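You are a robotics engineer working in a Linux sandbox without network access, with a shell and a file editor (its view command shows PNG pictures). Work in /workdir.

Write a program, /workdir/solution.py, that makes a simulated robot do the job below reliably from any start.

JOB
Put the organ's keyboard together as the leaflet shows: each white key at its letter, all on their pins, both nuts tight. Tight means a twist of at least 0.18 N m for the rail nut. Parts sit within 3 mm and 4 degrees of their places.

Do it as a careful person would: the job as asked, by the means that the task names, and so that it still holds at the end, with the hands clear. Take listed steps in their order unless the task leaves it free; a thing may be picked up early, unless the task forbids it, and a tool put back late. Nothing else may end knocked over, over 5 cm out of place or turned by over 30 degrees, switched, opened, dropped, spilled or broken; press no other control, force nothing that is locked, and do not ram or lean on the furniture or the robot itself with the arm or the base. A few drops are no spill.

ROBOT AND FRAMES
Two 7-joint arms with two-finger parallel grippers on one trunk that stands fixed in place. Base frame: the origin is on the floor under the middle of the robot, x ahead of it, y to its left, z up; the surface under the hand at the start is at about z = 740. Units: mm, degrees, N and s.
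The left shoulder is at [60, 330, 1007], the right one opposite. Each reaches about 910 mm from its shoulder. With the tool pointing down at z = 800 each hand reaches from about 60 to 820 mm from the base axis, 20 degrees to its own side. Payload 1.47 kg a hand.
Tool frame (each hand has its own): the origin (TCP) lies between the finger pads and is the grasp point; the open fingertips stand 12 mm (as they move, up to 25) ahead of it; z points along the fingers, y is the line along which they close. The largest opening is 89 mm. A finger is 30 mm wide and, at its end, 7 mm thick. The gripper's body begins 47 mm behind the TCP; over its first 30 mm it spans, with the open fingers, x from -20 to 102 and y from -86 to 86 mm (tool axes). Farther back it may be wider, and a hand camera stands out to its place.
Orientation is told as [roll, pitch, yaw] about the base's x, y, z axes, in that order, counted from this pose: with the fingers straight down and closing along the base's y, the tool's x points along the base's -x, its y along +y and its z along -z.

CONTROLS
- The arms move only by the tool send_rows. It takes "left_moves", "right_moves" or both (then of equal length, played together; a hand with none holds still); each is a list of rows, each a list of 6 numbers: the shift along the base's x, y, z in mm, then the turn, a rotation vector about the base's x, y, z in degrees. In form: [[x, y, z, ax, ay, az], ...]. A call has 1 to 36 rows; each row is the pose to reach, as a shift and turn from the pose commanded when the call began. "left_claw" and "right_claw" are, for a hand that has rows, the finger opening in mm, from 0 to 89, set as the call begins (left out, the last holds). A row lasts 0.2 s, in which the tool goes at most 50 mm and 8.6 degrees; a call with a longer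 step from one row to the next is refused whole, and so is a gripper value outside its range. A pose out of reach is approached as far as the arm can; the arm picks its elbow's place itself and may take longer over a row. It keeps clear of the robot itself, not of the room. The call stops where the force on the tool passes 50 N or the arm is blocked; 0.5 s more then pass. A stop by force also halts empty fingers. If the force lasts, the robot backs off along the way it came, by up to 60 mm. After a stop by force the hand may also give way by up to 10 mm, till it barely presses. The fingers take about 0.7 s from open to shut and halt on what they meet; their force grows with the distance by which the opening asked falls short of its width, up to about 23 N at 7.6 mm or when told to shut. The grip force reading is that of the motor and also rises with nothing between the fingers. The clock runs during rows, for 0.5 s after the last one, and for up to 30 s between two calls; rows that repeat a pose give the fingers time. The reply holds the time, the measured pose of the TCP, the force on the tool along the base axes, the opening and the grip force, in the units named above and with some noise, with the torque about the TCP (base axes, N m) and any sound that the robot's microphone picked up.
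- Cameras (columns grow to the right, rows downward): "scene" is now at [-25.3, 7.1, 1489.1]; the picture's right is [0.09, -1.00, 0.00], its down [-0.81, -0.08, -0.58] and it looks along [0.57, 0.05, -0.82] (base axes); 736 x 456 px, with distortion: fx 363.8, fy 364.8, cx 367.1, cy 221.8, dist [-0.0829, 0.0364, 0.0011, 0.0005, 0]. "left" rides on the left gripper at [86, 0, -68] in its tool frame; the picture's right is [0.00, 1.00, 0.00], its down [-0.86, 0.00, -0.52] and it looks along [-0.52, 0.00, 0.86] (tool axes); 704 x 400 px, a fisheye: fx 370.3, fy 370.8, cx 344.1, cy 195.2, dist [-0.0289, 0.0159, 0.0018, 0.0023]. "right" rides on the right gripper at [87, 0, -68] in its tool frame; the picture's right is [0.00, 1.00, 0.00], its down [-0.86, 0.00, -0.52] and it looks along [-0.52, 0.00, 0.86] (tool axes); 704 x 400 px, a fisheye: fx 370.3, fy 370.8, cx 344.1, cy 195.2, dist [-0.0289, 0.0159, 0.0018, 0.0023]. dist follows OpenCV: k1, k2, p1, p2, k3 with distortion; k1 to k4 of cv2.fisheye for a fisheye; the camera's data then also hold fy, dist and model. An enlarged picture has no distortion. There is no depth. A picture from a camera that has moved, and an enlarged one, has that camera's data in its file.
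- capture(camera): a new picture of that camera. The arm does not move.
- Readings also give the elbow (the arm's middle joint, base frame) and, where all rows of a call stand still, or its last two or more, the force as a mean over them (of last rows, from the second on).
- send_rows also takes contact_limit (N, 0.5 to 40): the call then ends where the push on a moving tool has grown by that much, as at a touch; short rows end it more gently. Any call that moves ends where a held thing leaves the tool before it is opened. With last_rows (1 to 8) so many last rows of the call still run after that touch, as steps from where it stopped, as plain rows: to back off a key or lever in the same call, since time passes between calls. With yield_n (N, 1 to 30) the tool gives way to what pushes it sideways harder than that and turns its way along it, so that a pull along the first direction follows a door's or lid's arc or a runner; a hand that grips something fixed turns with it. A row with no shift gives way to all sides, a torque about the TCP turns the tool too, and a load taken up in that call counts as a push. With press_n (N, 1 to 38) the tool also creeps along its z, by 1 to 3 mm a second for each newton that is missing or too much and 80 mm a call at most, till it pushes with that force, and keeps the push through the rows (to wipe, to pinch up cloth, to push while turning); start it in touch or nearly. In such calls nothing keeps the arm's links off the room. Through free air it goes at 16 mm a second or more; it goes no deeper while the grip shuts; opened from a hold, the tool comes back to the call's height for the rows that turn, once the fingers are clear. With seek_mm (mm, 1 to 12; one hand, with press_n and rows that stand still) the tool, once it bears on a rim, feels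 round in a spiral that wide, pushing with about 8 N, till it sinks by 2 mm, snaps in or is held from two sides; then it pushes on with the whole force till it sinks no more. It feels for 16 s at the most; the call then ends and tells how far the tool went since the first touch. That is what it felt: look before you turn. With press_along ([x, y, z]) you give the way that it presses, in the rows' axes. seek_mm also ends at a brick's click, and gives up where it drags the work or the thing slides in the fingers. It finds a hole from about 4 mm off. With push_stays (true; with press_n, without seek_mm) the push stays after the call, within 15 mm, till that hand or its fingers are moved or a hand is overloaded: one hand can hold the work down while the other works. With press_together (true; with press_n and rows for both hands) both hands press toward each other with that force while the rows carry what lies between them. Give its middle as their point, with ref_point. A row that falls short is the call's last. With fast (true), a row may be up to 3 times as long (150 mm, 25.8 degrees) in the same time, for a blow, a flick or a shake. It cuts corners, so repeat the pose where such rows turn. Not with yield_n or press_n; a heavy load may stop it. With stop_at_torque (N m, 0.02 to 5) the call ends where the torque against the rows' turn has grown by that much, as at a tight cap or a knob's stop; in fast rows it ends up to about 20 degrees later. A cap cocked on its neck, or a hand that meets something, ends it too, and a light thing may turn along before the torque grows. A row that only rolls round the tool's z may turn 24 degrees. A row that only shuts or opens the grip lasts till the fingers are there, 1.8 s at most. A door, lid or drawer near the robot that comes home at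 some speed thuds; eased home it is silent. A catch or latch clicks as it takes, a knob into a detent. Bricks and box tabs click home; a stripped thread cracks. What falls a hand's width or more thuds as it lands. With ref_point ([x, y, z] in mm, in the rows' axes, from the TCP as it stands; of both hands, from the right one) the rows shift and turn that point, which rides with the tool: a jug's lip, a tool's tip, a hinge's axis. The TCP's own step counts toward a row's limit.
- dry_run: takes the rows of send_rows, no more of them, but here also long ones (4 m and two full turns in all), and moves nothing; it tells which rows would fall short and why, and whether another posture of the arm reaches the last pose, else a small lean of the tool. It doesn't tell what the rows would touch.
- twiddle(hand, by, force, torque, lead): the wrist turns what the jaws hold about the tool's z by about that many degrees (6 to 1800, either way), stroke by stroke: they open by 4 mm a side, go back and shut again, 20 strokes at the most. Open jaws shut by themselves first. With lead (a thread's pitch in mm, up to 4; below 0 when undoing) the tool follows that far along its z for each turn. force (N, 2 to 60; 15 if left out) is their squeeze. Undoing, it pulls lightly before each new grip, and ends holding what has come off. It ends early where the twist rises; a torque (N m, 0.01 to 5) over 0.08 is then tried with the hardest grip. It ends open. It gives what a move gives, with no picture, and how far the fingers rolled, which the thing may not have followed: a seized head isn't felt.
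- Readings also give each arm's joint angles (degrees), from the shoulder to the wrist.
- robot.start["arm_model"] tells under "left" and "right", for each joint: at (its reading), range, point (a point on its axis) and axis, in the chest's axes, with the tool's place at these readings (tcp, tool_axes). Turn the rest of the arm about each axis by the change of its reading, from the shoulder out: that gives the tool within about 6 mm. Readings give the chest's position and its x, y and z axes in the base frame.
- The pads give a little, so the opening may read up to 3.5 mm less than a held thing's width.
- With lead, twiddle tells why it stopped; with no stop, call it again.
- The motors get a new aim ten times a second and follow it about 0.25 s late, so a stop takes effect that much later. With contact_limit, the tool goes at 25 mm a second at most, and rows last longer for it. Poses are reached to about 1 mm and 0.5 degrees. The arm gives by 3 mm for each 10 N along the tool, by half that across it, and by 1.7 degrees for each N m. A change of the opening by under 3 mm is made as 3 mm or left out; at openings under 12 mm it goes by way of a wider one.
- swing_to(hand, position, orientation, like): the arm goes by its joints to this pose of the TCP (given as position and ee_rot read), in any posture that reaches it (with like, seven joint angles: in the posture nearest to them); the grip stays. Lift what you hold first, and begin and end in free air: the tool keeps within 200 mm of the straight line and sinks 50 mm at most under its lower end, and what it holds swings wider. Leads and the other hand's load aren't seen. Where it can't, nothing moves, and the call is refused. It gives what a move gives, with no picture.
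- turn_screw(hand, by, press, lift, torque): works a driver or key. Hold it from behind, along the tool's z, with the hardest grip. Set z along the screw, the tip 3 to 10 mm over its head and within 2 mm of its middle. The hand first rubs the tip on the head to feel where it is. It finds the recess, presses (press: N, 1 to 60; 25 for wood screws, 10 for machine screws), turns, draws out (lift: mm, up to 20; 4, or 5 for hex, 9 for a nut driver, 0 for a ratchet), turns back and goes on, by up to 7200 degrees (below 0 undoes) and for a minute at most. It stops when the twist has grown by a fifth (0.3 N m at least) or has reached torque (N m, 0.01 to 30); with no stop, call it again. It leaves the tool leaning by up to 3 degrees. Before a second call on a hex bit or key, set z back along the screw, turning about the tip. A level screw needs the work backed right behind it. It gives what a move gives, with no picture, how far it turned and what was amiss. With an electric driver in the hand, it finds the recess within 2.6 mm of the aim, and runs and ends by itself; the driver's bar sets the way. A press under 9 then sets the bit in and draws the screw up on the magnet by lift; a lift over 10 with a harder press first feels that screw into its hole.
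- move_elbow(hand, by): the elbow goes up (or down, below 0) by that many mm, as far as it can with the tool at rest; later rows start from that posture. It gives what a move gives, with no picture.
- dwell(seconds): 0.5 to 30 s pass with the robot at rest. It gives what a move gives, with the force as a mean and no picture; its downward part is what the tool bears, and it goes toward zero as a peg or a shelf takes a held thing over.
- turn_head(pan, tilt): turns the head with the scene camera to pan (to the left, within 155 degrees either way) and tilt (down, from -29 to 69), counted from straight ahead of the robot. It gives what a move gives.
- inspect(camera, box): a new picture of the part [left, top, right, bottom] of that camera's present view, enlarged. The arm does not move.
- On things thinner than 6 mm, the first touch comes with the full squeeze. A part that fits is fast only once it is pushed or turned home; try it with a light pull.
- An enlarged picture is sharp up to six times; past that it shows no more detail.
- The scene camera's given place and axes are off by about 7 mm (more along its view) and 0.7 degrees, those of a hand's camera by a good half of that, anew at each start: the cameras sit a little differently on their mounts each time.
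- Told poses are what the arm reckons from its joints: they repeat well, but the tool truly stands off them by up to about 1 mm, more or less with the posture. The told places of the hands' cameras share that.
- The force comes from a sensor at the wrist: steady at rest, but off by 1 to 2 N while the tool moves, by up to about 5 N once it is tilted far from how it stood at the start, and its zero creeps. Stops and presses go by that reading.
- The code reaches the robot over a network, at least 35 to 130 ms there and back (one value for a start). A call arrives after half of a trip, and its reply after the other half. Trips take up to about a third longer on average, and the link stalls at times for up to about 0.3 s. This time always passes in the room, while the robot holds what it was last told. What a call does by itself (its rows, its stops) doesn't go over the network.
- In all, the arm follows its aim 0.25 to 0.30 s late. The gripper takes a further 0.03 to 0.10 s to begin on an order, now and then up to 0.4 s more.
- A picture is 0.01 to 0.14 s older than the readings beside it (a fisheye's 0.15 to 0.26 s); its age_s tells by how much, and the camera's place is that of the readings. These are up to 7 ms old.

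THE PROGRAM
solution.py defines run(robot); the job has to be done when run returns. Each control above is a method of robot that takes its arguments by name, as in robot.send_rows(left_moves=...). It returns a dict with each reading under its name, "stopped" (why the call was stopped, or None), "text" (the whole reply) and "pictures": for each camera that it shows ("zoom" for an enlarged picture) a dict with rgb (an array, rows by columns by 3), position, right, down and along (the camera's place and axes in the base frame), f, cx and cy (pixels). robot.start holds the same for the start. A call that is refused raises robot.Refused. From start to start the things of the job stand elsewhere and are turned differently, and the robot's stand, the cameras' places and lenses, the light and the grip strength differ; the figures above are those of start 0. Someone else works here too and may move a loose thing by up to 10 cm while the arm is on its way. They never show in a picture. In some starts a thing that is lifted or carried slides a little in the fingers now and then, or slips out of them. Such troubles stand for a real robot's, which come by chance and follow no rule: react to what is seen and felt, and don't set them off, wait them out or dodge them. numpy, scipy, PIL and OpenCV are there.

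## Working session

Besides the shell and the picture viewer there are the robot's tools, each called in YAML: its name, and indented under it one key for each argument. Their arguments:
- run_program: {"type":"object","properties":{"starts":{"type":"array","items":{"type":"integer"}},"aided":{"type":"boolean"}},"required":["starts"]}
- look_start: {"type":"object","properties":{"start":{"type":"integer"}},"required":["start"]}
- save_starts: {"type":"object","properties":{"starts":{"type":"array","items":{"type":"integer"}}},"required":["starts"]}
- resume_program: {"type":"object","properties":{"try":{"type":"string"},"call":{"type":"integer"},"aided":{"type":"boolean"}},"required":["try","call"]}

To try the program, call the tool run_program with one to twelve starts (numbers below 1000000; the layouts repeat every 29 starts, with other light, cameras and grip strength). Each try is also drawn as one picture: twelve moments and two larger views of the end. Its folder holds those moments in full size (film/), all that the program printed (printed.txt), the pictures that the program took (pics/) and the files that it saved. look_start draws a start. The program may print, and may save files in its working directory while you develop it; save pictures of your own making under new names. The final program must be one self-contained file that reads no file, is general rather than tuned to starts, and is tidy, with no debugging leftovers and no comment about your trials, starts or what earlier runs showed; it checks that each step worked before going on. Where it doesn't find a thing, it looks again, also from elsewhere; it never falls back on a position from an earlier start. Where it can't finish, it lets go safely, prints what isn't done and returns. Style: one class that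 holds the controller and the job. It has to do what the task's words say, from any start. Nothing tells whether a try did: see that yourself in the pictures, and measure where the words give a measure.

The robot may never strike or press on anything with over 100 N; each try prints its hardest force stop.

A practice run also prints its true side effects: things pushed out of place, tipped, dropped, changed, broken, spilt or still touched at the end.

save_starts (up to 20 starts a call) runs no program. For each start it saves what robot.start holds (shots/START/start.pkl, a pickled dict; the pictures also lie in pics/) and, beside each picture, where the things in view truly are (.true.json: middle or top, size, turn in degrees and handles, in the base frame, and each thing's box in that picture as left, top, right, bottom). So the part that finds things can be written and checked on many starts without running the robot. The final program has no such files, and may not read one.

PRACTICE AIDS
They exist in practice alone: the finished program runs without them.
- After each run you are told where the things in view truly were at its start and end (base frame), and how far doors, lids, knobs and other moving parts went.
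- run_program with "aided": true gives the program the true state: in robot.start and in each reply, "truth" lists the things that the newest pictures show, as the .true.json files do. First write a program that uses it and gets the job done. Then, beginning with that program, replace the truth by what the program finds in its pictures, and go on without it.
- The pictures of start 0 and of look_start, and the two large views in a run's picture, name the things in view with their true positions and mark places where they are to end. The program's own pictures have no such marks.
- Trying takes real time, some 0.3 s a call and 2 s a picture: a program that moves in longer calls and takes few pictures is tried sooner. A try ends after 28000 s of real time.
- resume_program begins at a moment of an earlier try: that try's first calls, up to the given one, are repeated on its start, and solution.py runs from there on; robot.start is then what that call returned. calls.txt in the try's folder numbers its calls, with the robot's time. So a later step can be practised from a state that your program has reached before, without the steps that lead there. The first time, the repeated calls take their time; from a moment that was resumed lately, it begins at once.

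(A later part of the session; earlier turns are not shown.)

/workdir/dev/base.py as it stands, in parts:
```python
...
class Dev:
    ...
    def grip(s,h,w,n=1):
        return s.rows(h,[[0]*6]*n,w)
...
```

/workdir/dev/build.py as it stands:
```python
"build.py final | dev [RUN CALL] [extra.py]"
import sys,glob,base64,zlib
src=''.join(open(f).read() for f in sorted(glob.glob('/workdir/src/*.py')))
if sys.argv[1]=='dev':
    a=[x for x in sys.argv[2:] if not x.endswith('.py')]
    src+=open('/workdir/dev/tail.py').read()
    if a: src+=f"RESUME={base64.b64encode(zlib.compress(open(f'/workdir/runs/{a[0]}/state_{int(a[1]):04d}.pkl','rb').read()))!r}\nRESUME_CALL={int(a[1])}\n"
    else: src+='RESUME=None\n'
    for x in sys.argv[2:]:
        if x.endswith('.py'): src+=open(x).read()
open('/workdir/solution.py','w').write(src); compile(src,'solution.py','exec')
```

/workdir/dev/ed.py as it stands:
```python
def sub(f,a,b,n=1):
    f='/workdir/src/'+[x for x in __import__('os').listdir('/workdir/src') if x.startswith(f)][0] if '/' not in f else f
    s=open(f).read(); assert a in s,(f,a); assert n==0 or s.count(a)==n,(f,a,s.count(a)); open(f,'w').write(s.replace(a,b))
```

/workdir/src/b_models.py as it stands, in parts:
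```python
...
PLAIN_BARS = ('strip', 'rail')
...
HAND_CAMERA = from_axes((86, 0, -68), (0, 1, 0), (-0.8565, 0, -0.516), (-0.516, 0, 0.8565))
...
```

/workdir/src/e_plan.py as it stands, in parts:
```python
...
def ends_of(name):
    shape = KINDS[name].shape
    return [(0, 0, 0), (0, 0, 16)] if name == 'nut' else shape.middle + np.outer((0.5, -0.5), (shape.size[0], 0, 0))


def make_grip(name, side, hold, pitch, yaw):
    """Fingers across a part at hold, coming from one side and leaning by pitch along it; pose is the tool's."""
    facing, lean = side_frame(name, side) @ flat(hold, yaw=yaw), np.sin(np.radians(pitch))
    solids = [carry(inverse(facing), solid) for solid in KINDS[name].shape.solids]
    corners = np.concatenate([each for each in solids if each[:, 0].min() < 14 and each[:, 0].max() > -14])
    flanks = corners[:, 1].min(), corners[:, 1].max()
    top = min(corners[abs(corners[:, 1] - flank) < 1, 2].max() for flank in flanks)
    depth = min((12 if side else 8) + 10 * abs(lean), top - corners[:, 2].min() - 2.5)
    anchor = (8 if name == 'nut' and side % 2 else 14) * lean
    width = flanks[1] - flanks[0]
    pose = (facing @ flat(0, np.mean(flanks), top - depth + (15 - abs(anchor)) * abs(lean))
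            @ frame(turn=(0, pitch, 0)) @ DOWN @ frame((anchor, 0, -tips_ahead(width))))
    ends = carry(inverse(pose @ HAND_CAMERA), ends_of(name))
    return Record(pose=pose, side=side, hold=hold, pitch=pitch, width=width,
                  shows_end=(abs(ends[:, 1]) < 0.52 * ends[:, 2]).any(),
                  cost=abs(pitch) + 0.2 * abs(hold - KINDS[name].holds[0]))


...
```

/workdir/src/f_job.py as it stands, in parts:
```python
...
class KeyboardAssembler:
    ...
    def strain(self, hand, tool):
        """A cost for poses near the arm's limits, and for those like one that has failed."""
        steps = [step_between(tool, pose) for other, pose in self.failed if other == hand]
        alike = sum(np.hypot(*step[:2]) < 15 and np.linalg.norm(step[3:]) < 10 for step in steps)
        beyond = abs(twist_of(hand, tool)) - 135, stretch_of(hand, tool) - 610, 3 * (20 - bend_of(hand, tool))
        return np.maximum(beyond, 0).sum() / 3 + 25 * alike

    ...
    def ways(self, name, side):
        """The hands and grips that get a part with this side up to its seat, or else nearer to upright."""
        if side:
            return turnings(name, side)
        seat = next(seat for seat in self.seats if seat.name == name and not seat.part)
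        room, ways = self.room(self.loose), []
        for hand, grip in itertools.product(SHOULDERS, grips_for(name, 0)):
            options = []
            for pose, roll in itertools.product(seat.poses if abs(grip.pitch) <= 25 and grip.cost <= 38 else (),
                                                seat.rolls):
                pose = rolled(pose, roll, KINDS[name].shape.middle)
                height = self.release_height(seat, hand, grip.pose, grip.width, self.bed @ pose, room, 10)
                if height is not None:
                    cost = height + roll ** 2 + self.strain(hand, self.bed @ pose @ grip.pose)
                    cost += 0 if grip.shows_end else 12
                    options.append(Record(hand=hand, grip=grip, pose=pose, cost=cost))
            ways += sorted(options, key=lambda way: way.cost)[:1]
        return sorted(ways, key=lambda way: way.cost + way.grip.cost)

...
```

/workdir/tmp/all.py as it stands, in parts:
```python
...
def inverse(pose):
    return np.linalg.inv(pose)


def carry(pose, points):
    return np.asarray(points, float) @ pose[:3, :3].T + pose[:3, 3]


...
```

View /tmp/c.png

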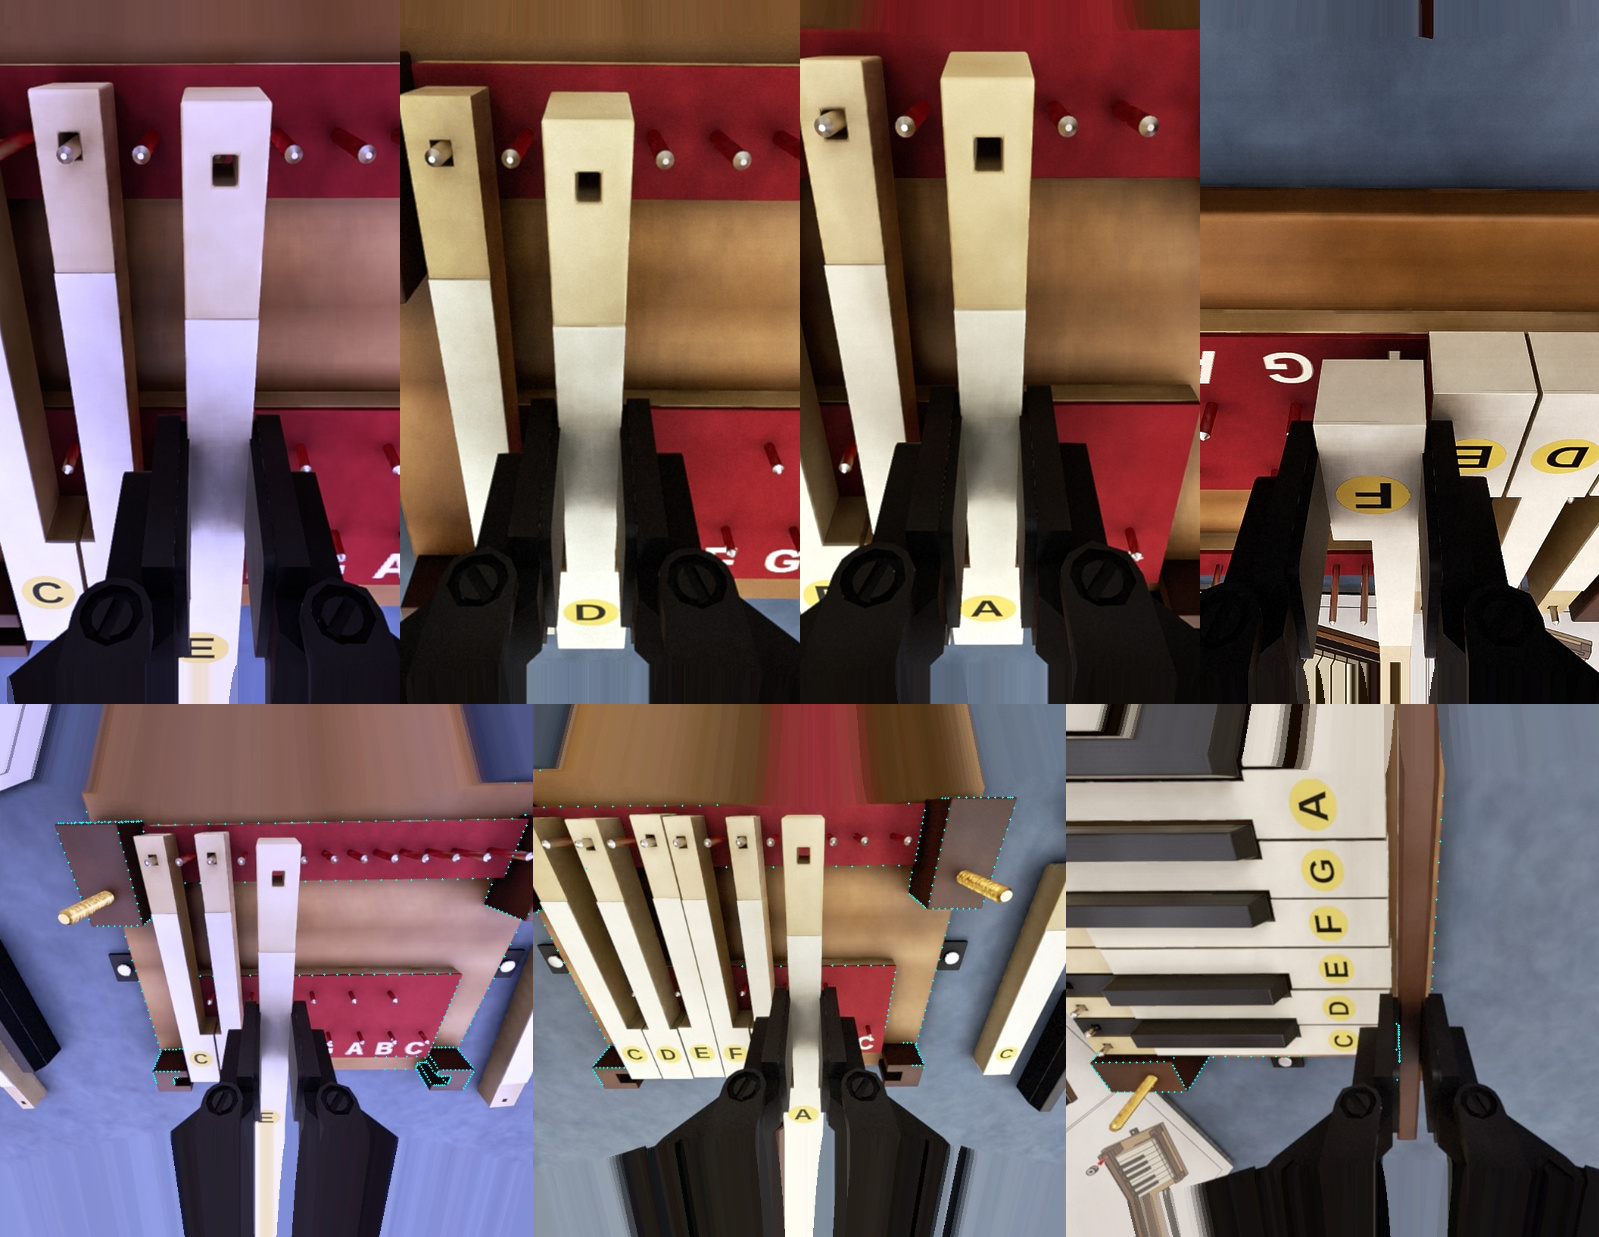

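```bash
cd /workdir/dev && python3 - <<'E'
from ed import sub
sub('e_','''    ends = carry(inverse(pose @ HAND_CAMERA), ends_of(name))
    return Record(pose=pose, side=side, hold=hold, pitch=pitch, width=width,
                  shows_end=(abs(ends[:, 1]) < 0.52 * ends[:, 2]).any(),
''','''    ends = carry(inverse(pose @ HAND_CAMERA), ends_of(name))
    blind = name in PLAIN_BARS and not any(-0.52 * depth < down < 0.4 * depth for _, down, depth in ends)
    return Record(pose=pose, side=side, hold=hold, pitch=pitch, width=width, blind=blind,
''')
sub('e_','''leaning by pitch along it; pose is the tool's."""''','''leaning by pitch along it; pose is the tool's.

    A grip is blind if it leaves the hand camera no good view of either end of a plain bar.
    """''')
sub('f_','''                    cost = height + roll ** 2 + self.strain(hand, self.bed @ pose @ grip.pose)
                    cost += 0 if grip.shows_end else 12
''','''                    cost = height + roll ** 2 + 12 * grip.blind + self.strain(hand, self.bed @ pose @ grip.pose)
''')
E
cd ..; sed -n '/--- hold-down rail/,/--- left nut/p' runs/052_start109/log.txt | sed -E 's/ t=[0-9]+ real=[0-9]+//' | cut -c1-140 | head -24; ls runs/052_start109 | grep -E "04[4-8]"
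python3 - <<'E'
import cv2,numpy as np,glob
r='runs/052_start109/'
a=[cv2.imread(f) for f in sorted(glob.glob(r+'fit_04[4-8]*.jpg'))[:3]]
s=cv2.imread(sorted(glob.glob(r+'scan_*.jpg'))[0])
cv2.imwrite('/tmp/c.png',np.vstack([cv2.resize(np.hstack(a),(1408,469)),s]))
E
```

```text
--- hold-down rail (call 439)
   fit 0441 rail:0.75
hold-down rail: the fingers closed to 0.0 mm, not on the rail part
--- hold-down rail (call 445)
    swing_to 449 left [-41, 26, 20, 99, 30, 37, -71] -> [0, -40, 0, 104, 0, 116, 0]
    swing_to 450 left [0, -40, 0, 104, 0, 116, 0] -> [-14, 45, -1, 40, 1, 95, -2]
[458] scan: SCAN [847. 524.] found rail[836, 503, 746]0.82 missing []
   fit 0460 rail:0.91
   STOP 463 853.4 stopped in row 1 (left hand): the held thing left the tool; the commanded pose is now the  [831.3, 508.9, 780.6] [259.9, -
hold-down rail: the fingers closed to 0.0 mm, not on the rail part
--- hold-down rail (call 464)
    swing_to 467 left [-54, 26, 36, 104, 22, 33, -67] -> [0, -40, 0, 104, 0, 116, 0]
    swing_to 468 left [0, -40, 0, 104, 0, 116, 0] -> [-13, 37, -2, 53, 1, 91, -4]
[476] scan: SCAN [836. 502.] found rail[827, 490, 746]0.80 missing []
   fit 0478 rail:0.88
[483] measure_held: [-0.1  0.4 -0.1  0.   0.   0.1]
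[483] pick_up: rail left side 0 hold -105 pitch 8 open 27 twist 64 direct True dw 0.4 [-25, 64, 10, 46, -2, 67, -62]
   fit 0483 ?:0.59 ?:0.56 ?:0.52 ?:0.59 ?:0.58
[485] bed_in: [-0.1  0.7  0.1 -0.1 -0.1  0.2]
   fit 0485 bed:0.78
[487] bed_in: [ 0.  -0.2 -0.4 -0.  -0.   0. ]
[487] measure_held: [-0.7  0.1  0.6  0.  -0.   0.2]
   fit 0487 ?:0.68 ?:0.70 ?:0.75 ?:0.75 ?:0.69
[492] settle: [-1.1  0.3 -1.   0.4  0.3 -0.3]
fit_0044.jpg
fit_0046.jpg
fit_0047.jpg
fit_0441.jpg
fit_0460.jpg
fit_0478.jpg
fit_0483.jpg
fit_0485.jpg
fit_0487.jpg
scan_0458.jpg
scan_0458.pkl
scan_0476.jpg
scan_0476.pkl
side_0487.pkl
state_0445.pkl
state_0464.pkl
view_0044.pkl
view_0046.pkl
view_0047.pkl
view_0441.pkl
view_0460.pkl
view_0478.pkl
view_0483.pkl
view_0485.pkl
view_0486.pkl
```

```bash
cd /workdir && python3 dev/build.py dev && awk 'length>120{print FILENAME": "FNR": "length}' src/*.py; df -h /workdir | tail -1
```

```text
/dev/vda        252G   16G   66G  19% /
```

run_program:
  starts: [117,54,78,70,50,1095,33,39,77,67]
  aided: true

```text
start 117: the program ran to its end; ended at 1835 s after 795 calls; force stops 0; side effects: none; picture: runs/053_start117/film.png
truly, at the start (base frame, mm): white organ key middle [495.0, -237.0, 749.0], turned -91.0 degrees; black organ key middle [571.0, 468.0, 754.0], turned -101.0 degrees; white organ key middle [576.0, 387.0, 749.0], turned -90.0 degrees; black organ key middle [680.0, 246.0, 754.0], turned -65.0 degrees; white organ key middle [484.0, 227.0, 749.0], turned -81.0 degrees; white organ key middle [790.0, -335.0, 749.0], turned -85.0 degrees; black organ key middle [556.0, -183.0, 754.0], turned -88.0 degrees; white organ key middle [609.0, 588.0, 749.0], turned -71.0 degrees; black organ key middle [626.0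, -311.0, 754.0], turned -74.0 degrees; white organ key middle [460.0, -316.0, 749.0], turned -100.0 degrees; black organ key middle [709.0, -203.0, 754.0], turned 10.0 degrees; white organ key middle [567.0, 339.0, 749.0], turned -89.0 degrees; wide organ key middle [571.0, -141.0, 749.0], turned -89.0 degrees; front strip middle [446.0, 144.0, 751.0], turned 172.0 degrees; hold-down rail middle [788.0, 376.0, 746.0], turned -99.0 degrees; rail nut middle [921.0, -260.0, 748.0], turned -76.0 degrees
truly, at the end (base frame, mm): white organ key middle [666.0, 132.0, 771.0], turned -90.0 degrees; black organ key middle [691.0, 94.0, 776.0], turned -90.0 degrees; white organ key middle [666.0, 108.0, 771.0], turned -90.0 degrees; black organ key middle [691.0, 123.0, 776.0], turned -90.0 degrees; white organ key middle [666.0, 85.0, 771.0], turned -90.0 degrees; white organ key middle [666.0, 62.0, 771.0], turned -90.0 degrees; black organ key middle [690.0, 53.0, 776.0], turned -90.0 degrees; white organ key middle [665.0, 38.0, 771.0], turned -90.0 degrees; black organ key middle [690.0, 27.0, 776.0], turned -90.0 degrees; white organ key middle [666.0, 14.0, 771.0], turned -90.0 degrees; black organ key middle [690.0, 0.0, 776.0], turned -90.0 degrees; white organ key middle [666.0, -9.0, 771.0], turned -90.0 degrees; wide organ key middle [665.0, -32.0, 771.0], turned -90.0 degrees; front strip middle [571.0, 50.0, 763.0], turned 90.0 degrees; hold-down rail middle [725.0, 50.0, 788.0], turned 90.0 degrees; rail nut middle [463.0, -121.0, 753.0], turned 90.0 degrees

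start 54: the program ran to its end; ended at 1703 s after 810 calls; force stops 0; side effects: none; picture: runs/053_start54/film.png
truly, at the start (base frame, mm): white organ key middle [408.0, -189.0, 749.0], turned 92.0 degrees; black organ key middle [499.0, 384.0, 754.0], turned -82.0 degrees; white organ key middle [623.0, 342.0, 749.0], turned -90.0 degrees; black organ key middle [558.0, 215.0, 754.0], turned 114.0 degrees; white organ key middle [418.0, 94.0, 749.0], turned 95.0 degrees; white organ key middle [453.0, -447.0, 749.0], turned -65.0 degrees; black organ key middle [620.0, -267.0, 754.0], turned -111.0 degrees; white organ key middle [492.0, 442.0, 749.0], turned 84.0 degrees; black organ key middle [684.0, -369.0, 754.0], turned -100.0 degrees; white organ key middle [479.0, -340.0, 749.0], turned -88.0 degrees; black organ key middle [759.0, -156.0, 754.0], turned -81.0 degrees; white organ key middle [628.0, 289.0, 749.0], turned -88.0 degrees; wide organ key middle [595.0, -190.0, 749.0], turned -90.0 degrees; front strip middle [441.0, -33.0, 751.0], turned 48.0 degrees; hold-down rail middle [804.0, 329.0, 746.0], turned -95.0 degrees; rail nut middle [851.0, -311.0, 748.0], turned -127.0 degrees
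truly, at the end (base frame, mm): white organ key middle [666.0, 82.0, 771.0], turned -90.0 degrees; black organ key middle [691.0, 73.0, 776.0], turned -90.0 degrees; white organ key middle [666.0, 58.0, 771.0], turned -90.0 degrees; black organ key middle [691.0, 45.0, 776.0], turned -90.0 degrees; white organ key middle [666.0, 35.0, 771.0], turned -90.0 degrees; white organ key middle [666.0, 11.0, 771.0], turned -90.0 degrees; black organ key middle [691.0, -24.0, 776.0], turned -90.0 degrees; white organ key middle [666.0, -12.0, 771.0], turned -90.0 degrees; black organ key middle [691.0, 3.0, 776.0], turned -90.0 degrees; white organ key middle [666.0, -36.0, 771.0], turned -90.0 degrees; black organ key middle [691.0, -50.0, 776.0], turned -90.0 degrees; white organ key middle [666.0, -59.0, 771.0], turned -90.0 degrees; wide organ key middle [666.0, -83.0, 771.0], turned -90.0 degrees; front strip middle [571.0, 0.0, 763.0], turned 90.0 degrees; hold-down rail middle [724.0, 0.0, 788.0], turned 90.0 degrees; rail nut middle [724.0, -112.0, 802.0], turned -114.0 degrees

start 78: the program ran to its end; ended at 1706 s after 833 calls; force stops 0; side effects: none; picture: runs/053_start78/film.png
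truly, at the start (base frame, mm): white organ key middle [626.0, -180.0, 749.0], turned -92.0 degrees; black organ key middle [647.0, 506.0, 754.0], turned -103.0 degrees; white organ key middle [556.0, 445.0, 749.0], turned -92.0 degrees; black organ key middle [582.0, 346.0, 754.0], turned 97.0 degrees; white organ key middle [600.0, 285.0, 749.0], turned -96.0 degrees; white organ key middle [590.0, -441.0, 749.0], turned 112.0 degrees; black organ key middle [565.0, -131.0, 754.0], turned -90.0 degrees; white organ key middle [488.0, 560.0, 749.0], turned -29.0 degrees; black organ key middle [527.0, -229.0, 754.0], turned -94.0 degrees; white organ key middle [584.0, -304.0, 749.0], turned 89.0 degrees; black organ key middle [762.0, -110.0, 754.0], turned -177.0 degrees; white organ key middle [627.0, 388.0, 749.0], turned -87.0 degrees; wide organ key middle [568.0, -85.0, 749.0], turned -91.0 degrees; front strip middle [459.0, 84.0, 751.0], turned -99.0 degrees; hold-down rail middle [816.0, 396.0, 746.0], turned 90.0 degrees; rail nut middle [753.0, -280.0, 748.0], turned 47.0 degrees
truly, at the end (base frame, mm): white organ key middle [666.0, 182.0, 771.0], turned -90.0 degrees; black organ key middle [691.0, 144.0, 776.0], turned -90.0 degrees; white organ key middle [666.0, 158.0, 771.0], turned -90.0 degrees; black organ key middle [690.0, 76.0, 776.0], turned -90.0 degrees; white organ key middle [666.0, 135.0, 771.0], turned -90.0 degrees; white organ key middle [666.0, 112.0, 771.0], turned -90.0 degrees; black organ key middle [690.0, 172.0, 776.0], turned -90.0 degrees; white organ key middle [665.0, 88.0, 771.0], turned -90.0 degrees; black organ key middle [690.0, 103.0, 776.0], turned -90.0 degrees; white organ key middle [665.0, 65.0, 771.0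], turned -90.0 degrees; black organ key middle [691.0, 49.0, 776.0], turned -90.0 degrees; white organ key middle [666.0, 41.0, 771.0], turned -90.0 degrees; wide organ key middle [666.0, 18.0, 771.0], turned -90.0 degrees; front strip middle [571.0, 100.0, 763.0], turned -90.0 degrees; hold-down rail middle [725.0, 100.0, 788.0], turned -90.0 degrees; rail nut middle [724.0, 212.0, 802.0], turned -84.0 degrees

start 70: the program ran to its end; ended at 1504 s after 736 calls; force stops 0; side effects: none; picture: runs/053_start70/film.png
truly, at the start (base frame, mm): white organ key middle [595.0, -232.0, 749.0], turned -91.0 degrees; black organ key middle [610.0, 429.0, 754.0], turned -94.0 degrees; white organ key middle [591.0, 385.0, 749.0], turned -86.0 degrees; black organ key middle [601.0, 284.0, 754.0], turned -96.0 degrees; white organ key middle [548.0, 213.0, 749.0], turned -72.0 degrees; white organ key middle [627.0, -464.0, 749.0], turned -66.0 degrees; black organ key middle [621.0, -118.0, 754.0], turned -81.0 degrees; white organ key middle [767.0, 387.0, 749.0], turned 141.0 degrees; black organ key middle [460.0, -169.0, 754.0], turned -97.0 degrees; white organ key middle [594.0, -352.0, 749.0], turned -98.0 degrees; black organ key middle [736.0, -167.0, 754.0], turned 35.0 degrees; white organ key middle [595.0, 328.0, 749.0], turned -93.0 degrees; wide organ key middle [442.0, -86.0, 749.0], turned -60.0 degrees; front strip middle [407.0, 36.0, 751.0], turned 154.0 degrees; hold-down rail middle [446.0, 473.0, 746.0], turned -1.0 degrees; rail nut middle [852.0, -254.0, 748.0], turned -137.0 degrees
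truly, at the end (base frame, mm): white organ key middle [665.0, 132.0, 771.0], turned -90.0 degrees; black organ key middle [691.0, 94.0, 776.0], turned -90.0 degrees; white organ key middle [666.0, 108.0, 771.0], turned -90.0 degrees; black organ key middle [691.0, 123.0, 776.0], turned -90.0 degrees; white organ key middle [666.0, 85.0, 771.0], turned -90.0 degrees; white organ key middle [666.0, 61.0, 771.0], turned -90.0 degrees; black organ key middle [691.0, 26.0, 776.0], turned -90.0 degrees; white organ key middle [666.0, 38.0, 771.0], turned -90.0 degrees; black organ key middle [691.0, 53.0, 776.0], turned -90.0 degrees; white organ key middle [665.0, 15.0, 771.0], turned -90.0 degrees; black organ key middle [691.0, -1.0, 776.0], turned -90.0 degrees; white organ key middle [666.0, -9.0, 771.0], turned -90.0 degrees; wide organ key middle [666.0, -33.0, 771.0], turned -90.0 degrees; front strip middle [571.0, 50.0, 763.0], turned 90.0 degrees; hold-down rail middle [724.0, 49.0, 788.0], turned 90.0 degrees; rail nut middle [724.0, -62.0, 802.0], turned -142.0 degrees

start 50: the program ran to its end; ended at 1644 s after 767 calls; force stops 0; side effects: none; picture: runs/053_start50/film.png
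truly, at the start (base frame, mm): white organ key middle [604.0, -133.0, 749.0], turned -82.0 degrees; black organ key middle [381.0, 473.0, 754.0], turned 90.0 degrees; white organ key middle [697.0, 515.0, 749.0], turned -101.0 degrees; black organ key middle [649.0, 375.0, 754.0], turned -88.0 degrees; white organ key middle [412.0, 314.0, 749.0], turned -116.0 degrees; white organ key middle [647.0, -325.0, 749.0], turned -113.0 degrees; black organ key middle [620.0, -86.0, 754.0], turned -88.0 degrees; white organ key middle [633.0, 652.0, 749.0], turned 50.0 degrees; black organ key middle [653.0, -189.0, 754.0], turned -93.0 degrees; white organ key middle [566.0, -237.0, 749.0], turned -92.0 degrees; black organ key middle [773.0, -95.0, 754.0], turned 8.0 degrees; white organ key middle [619.0, 429.0, 749.0], turned -91.0 degrees; wide organ key middle [616.0, -22.0, 749.0], turned -105.0 degrees; front strip middle [427.0, 77.0, 751.0], turned 72.0 degrees; hold-down rail middle [810.0, 512.0, 746.0], turned -90.0 degrees; rail nut middle [720.0, -141.0, 748.0], turned -93.0 degrees
truly, at the end (base frame, mm): white organ key middle [666.0, 232.0, 771.0], turned -90.0 degrees; black organ key middle [690.0, 153.0, 776.0], turned -90.0 degrees; white organ key middle [666.0, 208.0, 771.0], turned -90.0 degrees; black organ key middle [690.0, 222.0, 776.0], turned -90.0 degrees; white organ key middle [666.0, 185.0, 771.0], turned -90.0 degrees; white organ key middle [666.0, 162.0, 771.0], turned -90.0 degrees; black organ key middle [691.0, 194.0, 776.0], turned -90.0 degrees; white organ key middle [666.0, 138.0, 771.0], turned -90.0 degrees; black organ key middle [690.0, 126.0, 776.0], turned -90.0 degrees; white organ key middle [666.0, 115.0,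 771.0], turned -90.0 degrees; black organ key middle [689.0, 99.0, 776.0], turned -90.0 degrees; white organ key middle [665.0, 91.0, 771.0], turned -90.0 degrees; wide organ key middle [665.0, 67.0, 771.0], turned -90.0 degrees; front strip middle [571.0, 150.0, 763.0], turned 90.0 degrees; hold-down rail middle [724.0, 151.0, 788.0], turned -90.0 degrees; rail nut middle [724.0, 262.0, 802.0], turned -142.0 degrees

start 1095: the program ran to its end; ended at 1777 s after 896 calls; force stops 0; side effects: none; picture: runs/053_start1095/film.png
truly, at the start (base frame, mm): white organ key middle [645.0, -182.0, 749.0], turned -91.0 degrees; black organ key middle [604.0, 503.0, 754.0], turned -64.0 degrees; white organ key middle [552.0, 440.0, 749.0], turned -90.0 degrees; black organ key middle [670.0, 339.0, 754.0], turned -89.0 degrees; white organ key middle [704.0, 299.0, 749.0], turned -87.0 degrees; white organ key middle [472.0, -301.0, 749.0], turned 59.0 degrees; black organ key middle [613.0, -130.0, 754.0], turned -104.0 degrees; white organ key middle [621.0, 642.0, 749.0], turned 56.0 degrees; black organ key middle [645.0, -219.0, 754.0], turned 88.0 degrees; white organ key middle [651.0, -320.0, 749.0], turned -83.0 degrees; black organ key middle [780.0, -135.0, 754.0], turned -26.0 degrees; white organ key middle [661.0, 377.0, 749.0], turned -93.0 degrees; wide organ key middle [585.0, -60.0, 749.0], turned -100.0 degrees; front strip middle [460.0, 135.0, 751.0], turned 170.0 degrees; hold-down rail middle [848.0, 523.0, 746.0], turned -71.0 degrees; rail nut middle [775.0, -281.0, 748.0], turned -77.0 degrees
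truly, at the end (base frame, mm): white organ key middle [715.0, 182.0, 771.0], turned -90.0 degrees; black organ key middle [741.0, 172.0, 776.0], turned -90.0 degrees; white organ key middle [716.0, 158.0, 771.0], turned -90.0 degrees; black organ key middle [741.0, 144.0, 776.0], turned -90.0 degrees; white organ key middle [716.0, 135.0, 771.0], turned -90.0 degrees; white organ key middle [716.0, 112.0, 771.0], turned -90.0 degrees; black organ key middle [740.0, 103.0, 776.0], turned -90.0 degrees; white organ key middle [715.0, 88.0, 771.0], turned -90.0 degrees; black organ key middle [740.0, 49.0, 776.0], turned -90.0 degrees; white organ key middle [716.0, 64.0, 771.0], turned -90.0 degrees; black organ key middle [740.0, 76.0, 776.0], turned -90.0 degrees; white organ key middle [716.0, 41.0, 771.0], turned -90.0 degrees; wide organ key middle [716.0, 18.0, 771.0], turned -90.0 degrees; front strip middle [621.0, 100.0, 763.0], turned 90.0 degrees; hold-down rail middle [774.0, 99.0, 788.0], turned -90.0 degrees; rail nut middle [774.0, 212.0, 802.0], turned 156.0 degrees

start 33: the program ran to its end; ended at 1765 s after 844 calls; force stops 0; side effects: none; picture: runs/053_start33/film.png
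truly, at the start (base frame, mm): white organ key middle [595.0, -332.0, 749.0], turned -91.0 degrees; black organ key middle [575.0, 393.0, 754.0], turned 10.0 degrees; white organ key middle [546.0, 295.0, 749.0], turned -83.0 degrees; black organ key middle [706.0, 199.0, 754.0], turned -108.0 degrees; white organ key middle [586.0, 136.0, 749.0], turned -94.0 degrees; white organ key middle [595.0, -545.0, 749.0], turned 103.0 degrees; black organ key middle [637.0, -263.0, 754.0], turned -60.0 degrees; white organ key middle [769.0, 432.0, 749.0], turned -20.0 degrees; black organ key middle [585.0, -377.0, 754.0], turned -80.0 degrees; white organ key middle [626.0, -452.0, 749.0], turned -86.0 degrees; black organ key middle [788.0, -301.0, 754.0], turned 150.0 degrees; white organ key middle [544.0, 233.0, 749.0], turned 84.0 degrees; wide organ key middle [444.0, -152.0, 749.0], turned 121.0 degrees; front strip middle [454.0, 69.0, 751.0], turned -94.0 degrees; hold-down rail middle [797.0, 141.0, 746.0], turned -87.0 degrees; rail nut middle [870.0, -305.0, 748.0], turned -48.0 degrees
truly, at the end (base frame, mm): white organ key middle [666.0, 32.0, 771.0], turned -90.0 degrees; black organ key middle [690.0, -74.0, 776.0], turned -90.0 degrees; white organ key middle [666.0, 8.0, 771.0], turned -90.0 degrees; black organ key middle [690.0, 22.0, 776.0], turned -90.0 degrees; white organ key middle [666.0, -15.0, 771.0], turned -90.0 degrees; white organ key middle [666.0, -39.0, 771.0], turned -90.0 degrees; black organ key middle [691.0, -5.0, 776.0], turned -90.0 degrees; white organ key middle [665.0, -62.0, 771.0], turned -90.0 degrees; black organ key middle [690.0, -47.0, 776.0], turned -90.0 degrees; white organ key middle [666.0, -86.0, 771.0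], turned -90.0 degrees; black organ key middle [691.0, -100.0, 776.0], turned -90.0 degrees; white organ key middle [665.0, -109.0, 771.0], turned -90.0 degrees; wide organ key middle [665.0, -133.0, 771.0], turned -90.0 degrees; front strip middle [571.0, -50.0, 763.0], turned -90.0 degrees; hold-down rail middle [725.0, -50.0, 788.0], turned 90.0 degrees; rail nut middle [724.0, -162.0, 802.0], turned 2.0 degrees

start 39: the program ran to its end; ended at 1566 s after 757 calls; force stops 0; side effects: none; picture: runs/053_start39/film.png
truly, at the start (base frame, mm): white organ key middle [582.0, -126.0, 749.0], turned -92.0 degrees; black organ key middle [704.0, 538.0, 754.0], turned -98.0 degrees; white organ key middle [569.0, 483.0, 749.0], turned -92.0 degrees; black organ key middle [649.0, 367.0, 754.0], turned -72.0 degrees; white organ key middle [505.0, 283.0, 749.0], turned -45.0 degrees; white organ key middle [449.0, -306.0, 749.0], turned -175.0 degrees; black organ key middle [620.0, -85.0, 754.0], turned -88.0 degrees; white organ key middle [528.0, 618.0, 749.0], turned 56.0 degrees; black organ key middle [597.0, -177.0, 754.0], turned -95.0 degrees; white organ key middle [661.0, -301.0, 749.0], turned 145.0 degrees; black organ key middle [777.0, -102.0, 754.0], turned 115.0 degrees; white organ key middle [537.0, 431.0, 749.0], turned -96.0 degrees; wide organ key middle [539.0, -39.0, 749.0], turned -83.0 degrees; front strip middle [441.0, 69.0, 751.0], turned 28.0 degrees; hold-down rail middle [804.0, 366.0, 746.0], turned -88.0 degrees; rail nut middle [899.0, -199.0, 748.0], turned 148.0 degrees
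truly, at the end (base frame, mm): white organ key middle [666.0, 232.0, 771.0], turned -90.0 degrees; black organ key middle [690.0, 194.0, 776.0], turned -90.0 degrees; white organ key middle [666.0, 209.0, 771.0], turned -90.0 degrees; black organ key middle [691.0, 223.0, 776.0], turned -90.0 degrees; white organ key middle [666.0, 185.0, 771.0], turned -90.0 degrees; white organ key middle [666.0, 162.0, 771.0], turned -90.0 degrees; black organ key middle [691.0, 153.0, 776.0], turned -90.0 degrees; white organ key middle [666.0, 138.0, 771.0], turned -90.0 degrees; black organ key middle [690.0, 126.0, 776.0], turned -90.0 degrees; white organ key middle [666.0, 115.0, 771.0], turned -90.0 degrees; black organ key middle [691.0, 99.0, 776.0], turned -90.0 degrees; white organ key middle [666.0, 91.0, 771.0], turned -90.0 degrees; wide organ key middle [666.0, 68.0, 771.0], turned -90.0 degrees; front strip middle [571.0, 150.0, 763.0], turned 90.0 degrees; hold-down rail middle [725.0, 151.0, 788.0], turned 90.0 degrees; rail nut middle [724.0, 38.0, 802.0], turned -54.0 degrees

start 77: the program ran to its end; ended at 1713 s after 811 calls; force stops 0; side effects: none; picture: runs/053_start77/film.png
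truly, at the start (base frame, mm): white organ key middle [570.0, -238.0, 749.0], turned -89.0 degrees; black organ key middle [686.0, 458.0, 754.0], turned -73.0 degrees; white organ key middle [516.0, 378.0, 749.0], turned -169.0 degrees; black organ key middle [668.0, 240.0, 754.0], turned -110.0 degrees; white organ key middle [521.0, 175.0, 749.0], turned 5.0 degrees; white organ key middle [565.0, -397.0, 749.0], turned -89.0 degrees; black organ key middle [616.0, -182.0, 754.0], turned -96.0 degrees; white organ key middle [629.0, 534.0, 749.0], turned 96.0 degrees; black organ key middle [575.0, -294.0, 754.0], turned -92.0 degrees; white organ key middle [594.0, -345.0, 749.0], turned -97.0 degrees; black organ key middle [735.0, -159.0, 754.0], turned 179.0 degrees; white organ key middle [718.0, 363.0, 749.0], turned -70.0 degrees; wide organ key middle [525.0, -105.0, 749.0], turned -110.0 degrees; front strip middle [388.0, 145.0, 751.0], turned 140.0 degrees; hold-down rail middle [845.0, 309.0, 746.0], turned 97.0 degrees; rail nut middle [742.0, -307.0, 748.0], turned -106.0 degrees
truly, at the end (base frame, mm): white organ key middle [666.0, 132.0, 771.0], turned -90.0 degrees; black organ key middle [691.0, 123.0, 776.0], turned -90.0 degrees; white organ key middle [666.0, 109.0, 771.0], turned -90.0 degrees; black organ key middle [691.0, 94.0, 776.0], turned -90.0 degrees; white organ key middle [666.0, 85.0, 771.0], turned -90.0 degrees; white organ key middle [665.0, 61.0, 771.0], turned -90.0 degrees; black organ key middle [691.0, 53.0, 776.0], turned -91.0 degrees; white organ key middle [666.0, 38.0, 771.0], turned -90.0 degrees; black organ key middle [690.0, 26.0, 776.0], turned -90.0 degrees; white organ key middle [665.0, 14.0, 771.0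], turned -90.0 degrees; black organ key middle [691.0, 0.0, 776.0], turned -90.0 degrees; white organ key middle [666.0, -9.0, 771.0], turned -90.0 degrees; wide organ key middle [666.0, -32.0, 771.0], turned -90.0 degrees; front strip middle [571.0, 49.0, 763.0], turned 90.0 degrees; hold-down rail middle [724.0, 50.0, 788.0], turned 90.0 degrees; rail nut middle [724.0, 162.0, 802.0], turned 127.0 degrees

start 67: the program ran to its end; ended at 2074 s after 1026 calls; force stops 0; side effects: none; picture: runs/053_start67/film.png
truly, at the start (base frame, mm): white organ key middle [548.0, -174.0, 749.0], turned 89.0 degrees; black organ key middle [620.0, 515.0, 754.0], turned -125.0 degrees; white organ key middle [583.0, 438.0, 749.0], turned 91.0 degrees; black organ key middle [597.0, 335.0, 754.0], turned -86.0 degrees; white organ key middle [639.0, 288.0, 749.0], turned -84.0 degrees; white organ key middle [719.0, -431.0, 749.0], turned 145.0 degrees; black organ key middle [713.0, -159.0, 754.0], turned -60.0 degrees; white organ key middle [444.0, 556.0, 749.0], turned -105.0 degrees; black organ key middle [731.0, -219.0, 754.0], turned -86.0 degrees; white organ key middle [609.0, -277.0, 749.0], turned -83.0 degrees; black organ key middle [865.0, -110.0, 754.0], turned -17.0 degrees; white organ key middle [596.0, 385.0, 749.0], turned -91.0 degrees; wide organ key middle [550.0, -64.0, 749.0], turned 73.0 degrees; front strip middle [439.0, 88.0, 751.0], turned -62.0 degrees; hold-down rail middle [766.0, 448.0, 746.0], turned -62.0 degrees; rail nut middle [835.0, -231.0, 748.0], turned 41.0 degrees
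truly, at the end (base frame, mm): white organ key middle [665.0, 182.0, 771.0], turned -90.0 degrees; black organ key middle [691.0, 103.0, 776.0], turned -90.0 degrees; white organ key middle [665.0, 158.0, 771.0], turned -90.0 degrees; black organ key middle [690.0, 172.0, 776.0], turned -90.0 degrees; white organ key middle [666.0, 135.0, 771.0], turned -90.0 degrees; white organ key middle [666.0, 111.0, 771.0], turned -90.0 degrees; black organ key middle [690.0, 76.0, 776.0], turned -90.0 degrees; white organ key middle [665.0, 88.0, 771.0], turned -90.0 degrees; black organ key middle [691.0, 144.0, 776.0], turned -90.0 degrees; white organ key middle [666.0, 64.0, 771.0], turned -90.0 degrees; black organ key middle [690.0, 49.0, 776.0], turned -90.0 degrees; white organ key middle [665.0, 41.0, 771.0], turned -90.0 degrees; wide organ key middle [666.0, 18.0, 771.0], turned -90.0 degrees; front strip middle [571.0, 100.0, 763.0], turned -90.0 degrees; hold-down rail middle [725.0, 99.0, 788.0], turned -90.0 degrees; rail nut middle [724.0, -12.0, 802.0], turned 38.0 degrees
```

```bash
cd /workdir && python3 dev/brief.py 053_start117 | cut -c1-150 | tail -48; python3 dev/brief.py 053 | grep -E "=====|pecks|Giving|Traceback" | sed 's/resist.*pecks/pecks/' | cut -c1-160
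```

```text
===== 053_start117
   [178] A right side 0 hold -80 pitch 0 open 21 twist 12 direct True dw -0.3 
key B: the B part slipped out of the fingers
[213] SCAN [565. 339.] found B[564, 339, 749]0.79
   [464] nut right side 0 hold 0 pitch 25 open 34 twist -1 direct False dw 0.7 
[471] PUT nut[459, -120, 748]0.00
   [482] nut left side 0 hold 0 pitch 0 open 34 twist 52 direct True dw -0.1 
right nut: the nut part slipped out of the fingers
[600] SCAN [ 920. -262.] found nut[919, -272, 751]up[0.7 0.  0.8]0.86
[603] drag: DRAG nut[919, -272, 751]up[0.7 0.  0.8]0.86
right nut: no hand could get round the nut part
[613] SCAN [ 919. -272.] found nut[920, -275, 748]0.78
   [621] nut right side 0 hold 0 pitch 45 open 34 twist 31 direct False dw 0.7 
[629] PUT nut[461, -121, 748]0.00
   [637] nut right side 0 hold 0 pitch 8 open 34 twist 128 direct True dw -0.1 
right nut: the nut part slipped out of the fingers
[648] SCAN [612. -87.] found nut[602, -316, 748]up[ 0.  0. -1.]0.65
   [655] nut right side 2 hold 0 pitch 55 open 34 twist 116 direct False dw -0.1 
[664] PUT [ 460.2 -120.2  755.6]
[673] SCAN [ 460. -120.] found nut[463, -122, 753]up[ 1. -0.  0.]0.65
right nut: the nut part does not lie as it was seen
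[684] SCAN [ 463. -122.] found nut[463, -122, 753]up[ 1. -0.  0.]0.64
right nut: the nut part does not lie as it was seen
[695] SCAN [ 463. -122.] found nut[463, -122, 755]up[1. 0. 0.]0.61
right nut: the nut part does not lie as it was seen
[706] SCAN [ 463. -122.] found nut[463, -122, 754]up[ 1. -0.  0.]0.64
right nut: the nut part does not lie as it was seen
[717] SCAN [ 463. -122.] found nut[463, -122, 755]up[ 1. -0.  0.]0.61
right nut: the nut part does not lie as it was seen
[728] SCAN [ 463. -122.] found nut[463, -122, 754]up[ 1. -0.  0.]0.62
right nut: the nut part does not lie as it was seen
[739] SCAN [ 463. -122.] found nut[463, -122, 754]up[ 1. -0.  0.]0.65
right nut: the nut part does not lie as it was seen
[751] SCAN [ 463. -122.] found nut[463, -122, 754]up[ 1. -0.  0.]0.61
right nut: the nut part does not lie as it was seen
[764] SCAN [ 463. -122.] found nut[463, -122, 753]up[ 1. -0.  0.]0.61
right nut: the nut part does not lie as it was seen
[777] SCAN [ 463. -122.] found nut[463, -122, 754]up[ 1. -0.  0.]0.64
right nut: the nut part does not lie as it was seen
[790] SCAN [ 463. -122.] found nut[463, -122, 755]up[1. 0. 0.]0.60
right nut: the nut part does not lie as it was seen
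Giving up: the right nut could not be fitted. Not done: right nut, left nut.
END 795 real=2541
touch -1.0 0.1 resist 111 p-0 pecks []
===== 053_start1095
touch -0.7 0.9 pecks []
===== 053_start117
Giving up: the right nut could not be fitted. Not done: right nut, left nut.
touch -1.0 0.1 pecks []
===== 053_start33
touch -0.4 1.0 pecks []
===== 053_start39
touch -0.5 0.5 pecks []
===== 053_start50
touch -0.4 0.5 pecks []
===== 053_start54
touch -0.6 0.6 pecks []
===== 053_start67
touch -0.1 0.9 pecks [('[110] D left', 2), ('[260] B left', 2)]
===== 053_start70
touch -0.6 0.9 pecks []
===== 053_start77
touch -0.8 0.6 pecks []
===== 053_start78
touch -0.6 0.5 pecks [('[305] black left', 3)]
```

```bash
cd /workdir; ls; ls runs | tail -15; wc -l src/*; ls runs/053_start117 | head -150
```

```text
dev
keep
pics
runs
shots
solution.py
src
start0
tmp
050_start78
051_start53
052_start109
052_start116
052_start53
053_start1095
053_start117
053_start33
053_start39
053_start50
053_start54
053_start67
053_start70
053_start77
053_start78
    95 src/a_geometry.py
   257 src/b_models.py
   188 src/c_vision.py
   201 src/d_finding.py
   224 src/d_strays.py
   161 src/e_plan.py
   886 src/f_job.py
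  2012 total
calls.txt
film
film.png
fit_0015.jpg
fit_0017.jpg
fit_0019.jpg
fit_0022.jpg
fit_0027.jpg
fit_0029.jpg
fit_0031.jpg
fit_0034.jpg
fit_0039.jpg
fit_0044.jpg
fit_0046.jpg
fit_0047.jpg
fit_0054.jpg
fit_0064.jpg
fit_0069.jpg
fit_0071.jpg
fit_0072.jpg
fit_0079.jpg
fit_0089.jpg
fit_0094.jpg
fit_0096.jpg
fit_0097.jpg
fit_0100.jpg
fit_0114.jpg
fit_0119.jpg
fit_0121.jpg
fit_0122.jpg
fit_0124.jpg
fit_0125.jpg
fit_0129.jpg
fit_0143.jpg
fit_0148.jpg
fit_0150.jpg
fit_0151.jpg
fit_0159.jpg
fit_0173.jpg
fit_0178.jpg
fit_0180.jpg
fit_0181.jpg
fit_0184.jpg
fit_0198.jpg
fit_0216.jpg
fit_0221.jpg
fit_0224.jpg
fit_0225.jpg
fit_0228.jpg
fit_0242.jpg
fit_0247.jpg
fit_0250.jpg
fit_0251.jpg
fit_0255.jpg
fit_0269.jpg
fit_0274.jpg
fit_0276.jpg
fit_0277.jpg
fit_0284.jpg
fit_0294.jpg
fit_0299.jpg
fit_0301.jpg
fit_0302.jpg
fit_0309.jpg
fit_0319.jpg
fit_0324.jpg
fit_0326.jpg
fit_0327.jpg
fit_0336.jpg
fit_0350.jpg
fit_0355.jpg
fit_0358.jpg
fit_0359.jpg
fit_0361.jpg
fit_0362.jpg
fit_0366.jpg
fit_0376.jpg
fit_0381.jpg
fit_0383.jpg
fit_0384.jpg
fit_0387.jpg
fit_0401.jpg
fit_0406.jpg
fit_0408.jpg
fit_0410.jpg
fit_0416.jpg
fit_0426.jpg
fit_0432.jpg
fit_0435.jpg
fit_0437.jpg
fit_0445.jpg
fit_0459.jpg
fit_0464.jpg
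fit_0466.jpg
fit_0477.jpg
fit_0482.jpg
fit_0484.jpg
fit_0485.jpg
fit_0490.jpg
fit_0494.jpg
fit_0585.jpg
fit_0615.jpg
fit_0621.jpg
fit_0624.jpg
fit_0632.jpg
fit_0637.jpg
fit_0650.jpg
fit_0655.jpg
fit_0659.jpg
fit_0675.jpg
fit_0686.jpg
fit_0697.jpg
fit_0708.jpg
fit_0719.jpg
fit_0730.jpg
fit_0741.jpg
fit_0754.jpg
fit_0767.jpg
fit_0780.jpg
fit_0792.jpg
log.txt
pics
printed.txt
scan_0213.jpg
scan_0213.pkl
scan_0600.jpg
scan_0600.pkl
scan_0613.jpg
scan_0613.pkl
scan_0648.jpg
scan_0648.pkl
scan_0673.jpg
scan_0673.pkl
scan_0684.jpg
scan_0684.pkl
scan_0695.jpg
scan_0695.pkl
scan_0706.jpg
scan_0706.pkl
scan_0717.jpg
scan_0717.pkl
scan_0728.jpg
scan_0728.pkl
scan_0739.jpg
scan_0739.pkl
scan_0751.jpg
scan_0751.pkl
scan_0764.jpg
scan_0764.pkl
scan_0777.jpg
```

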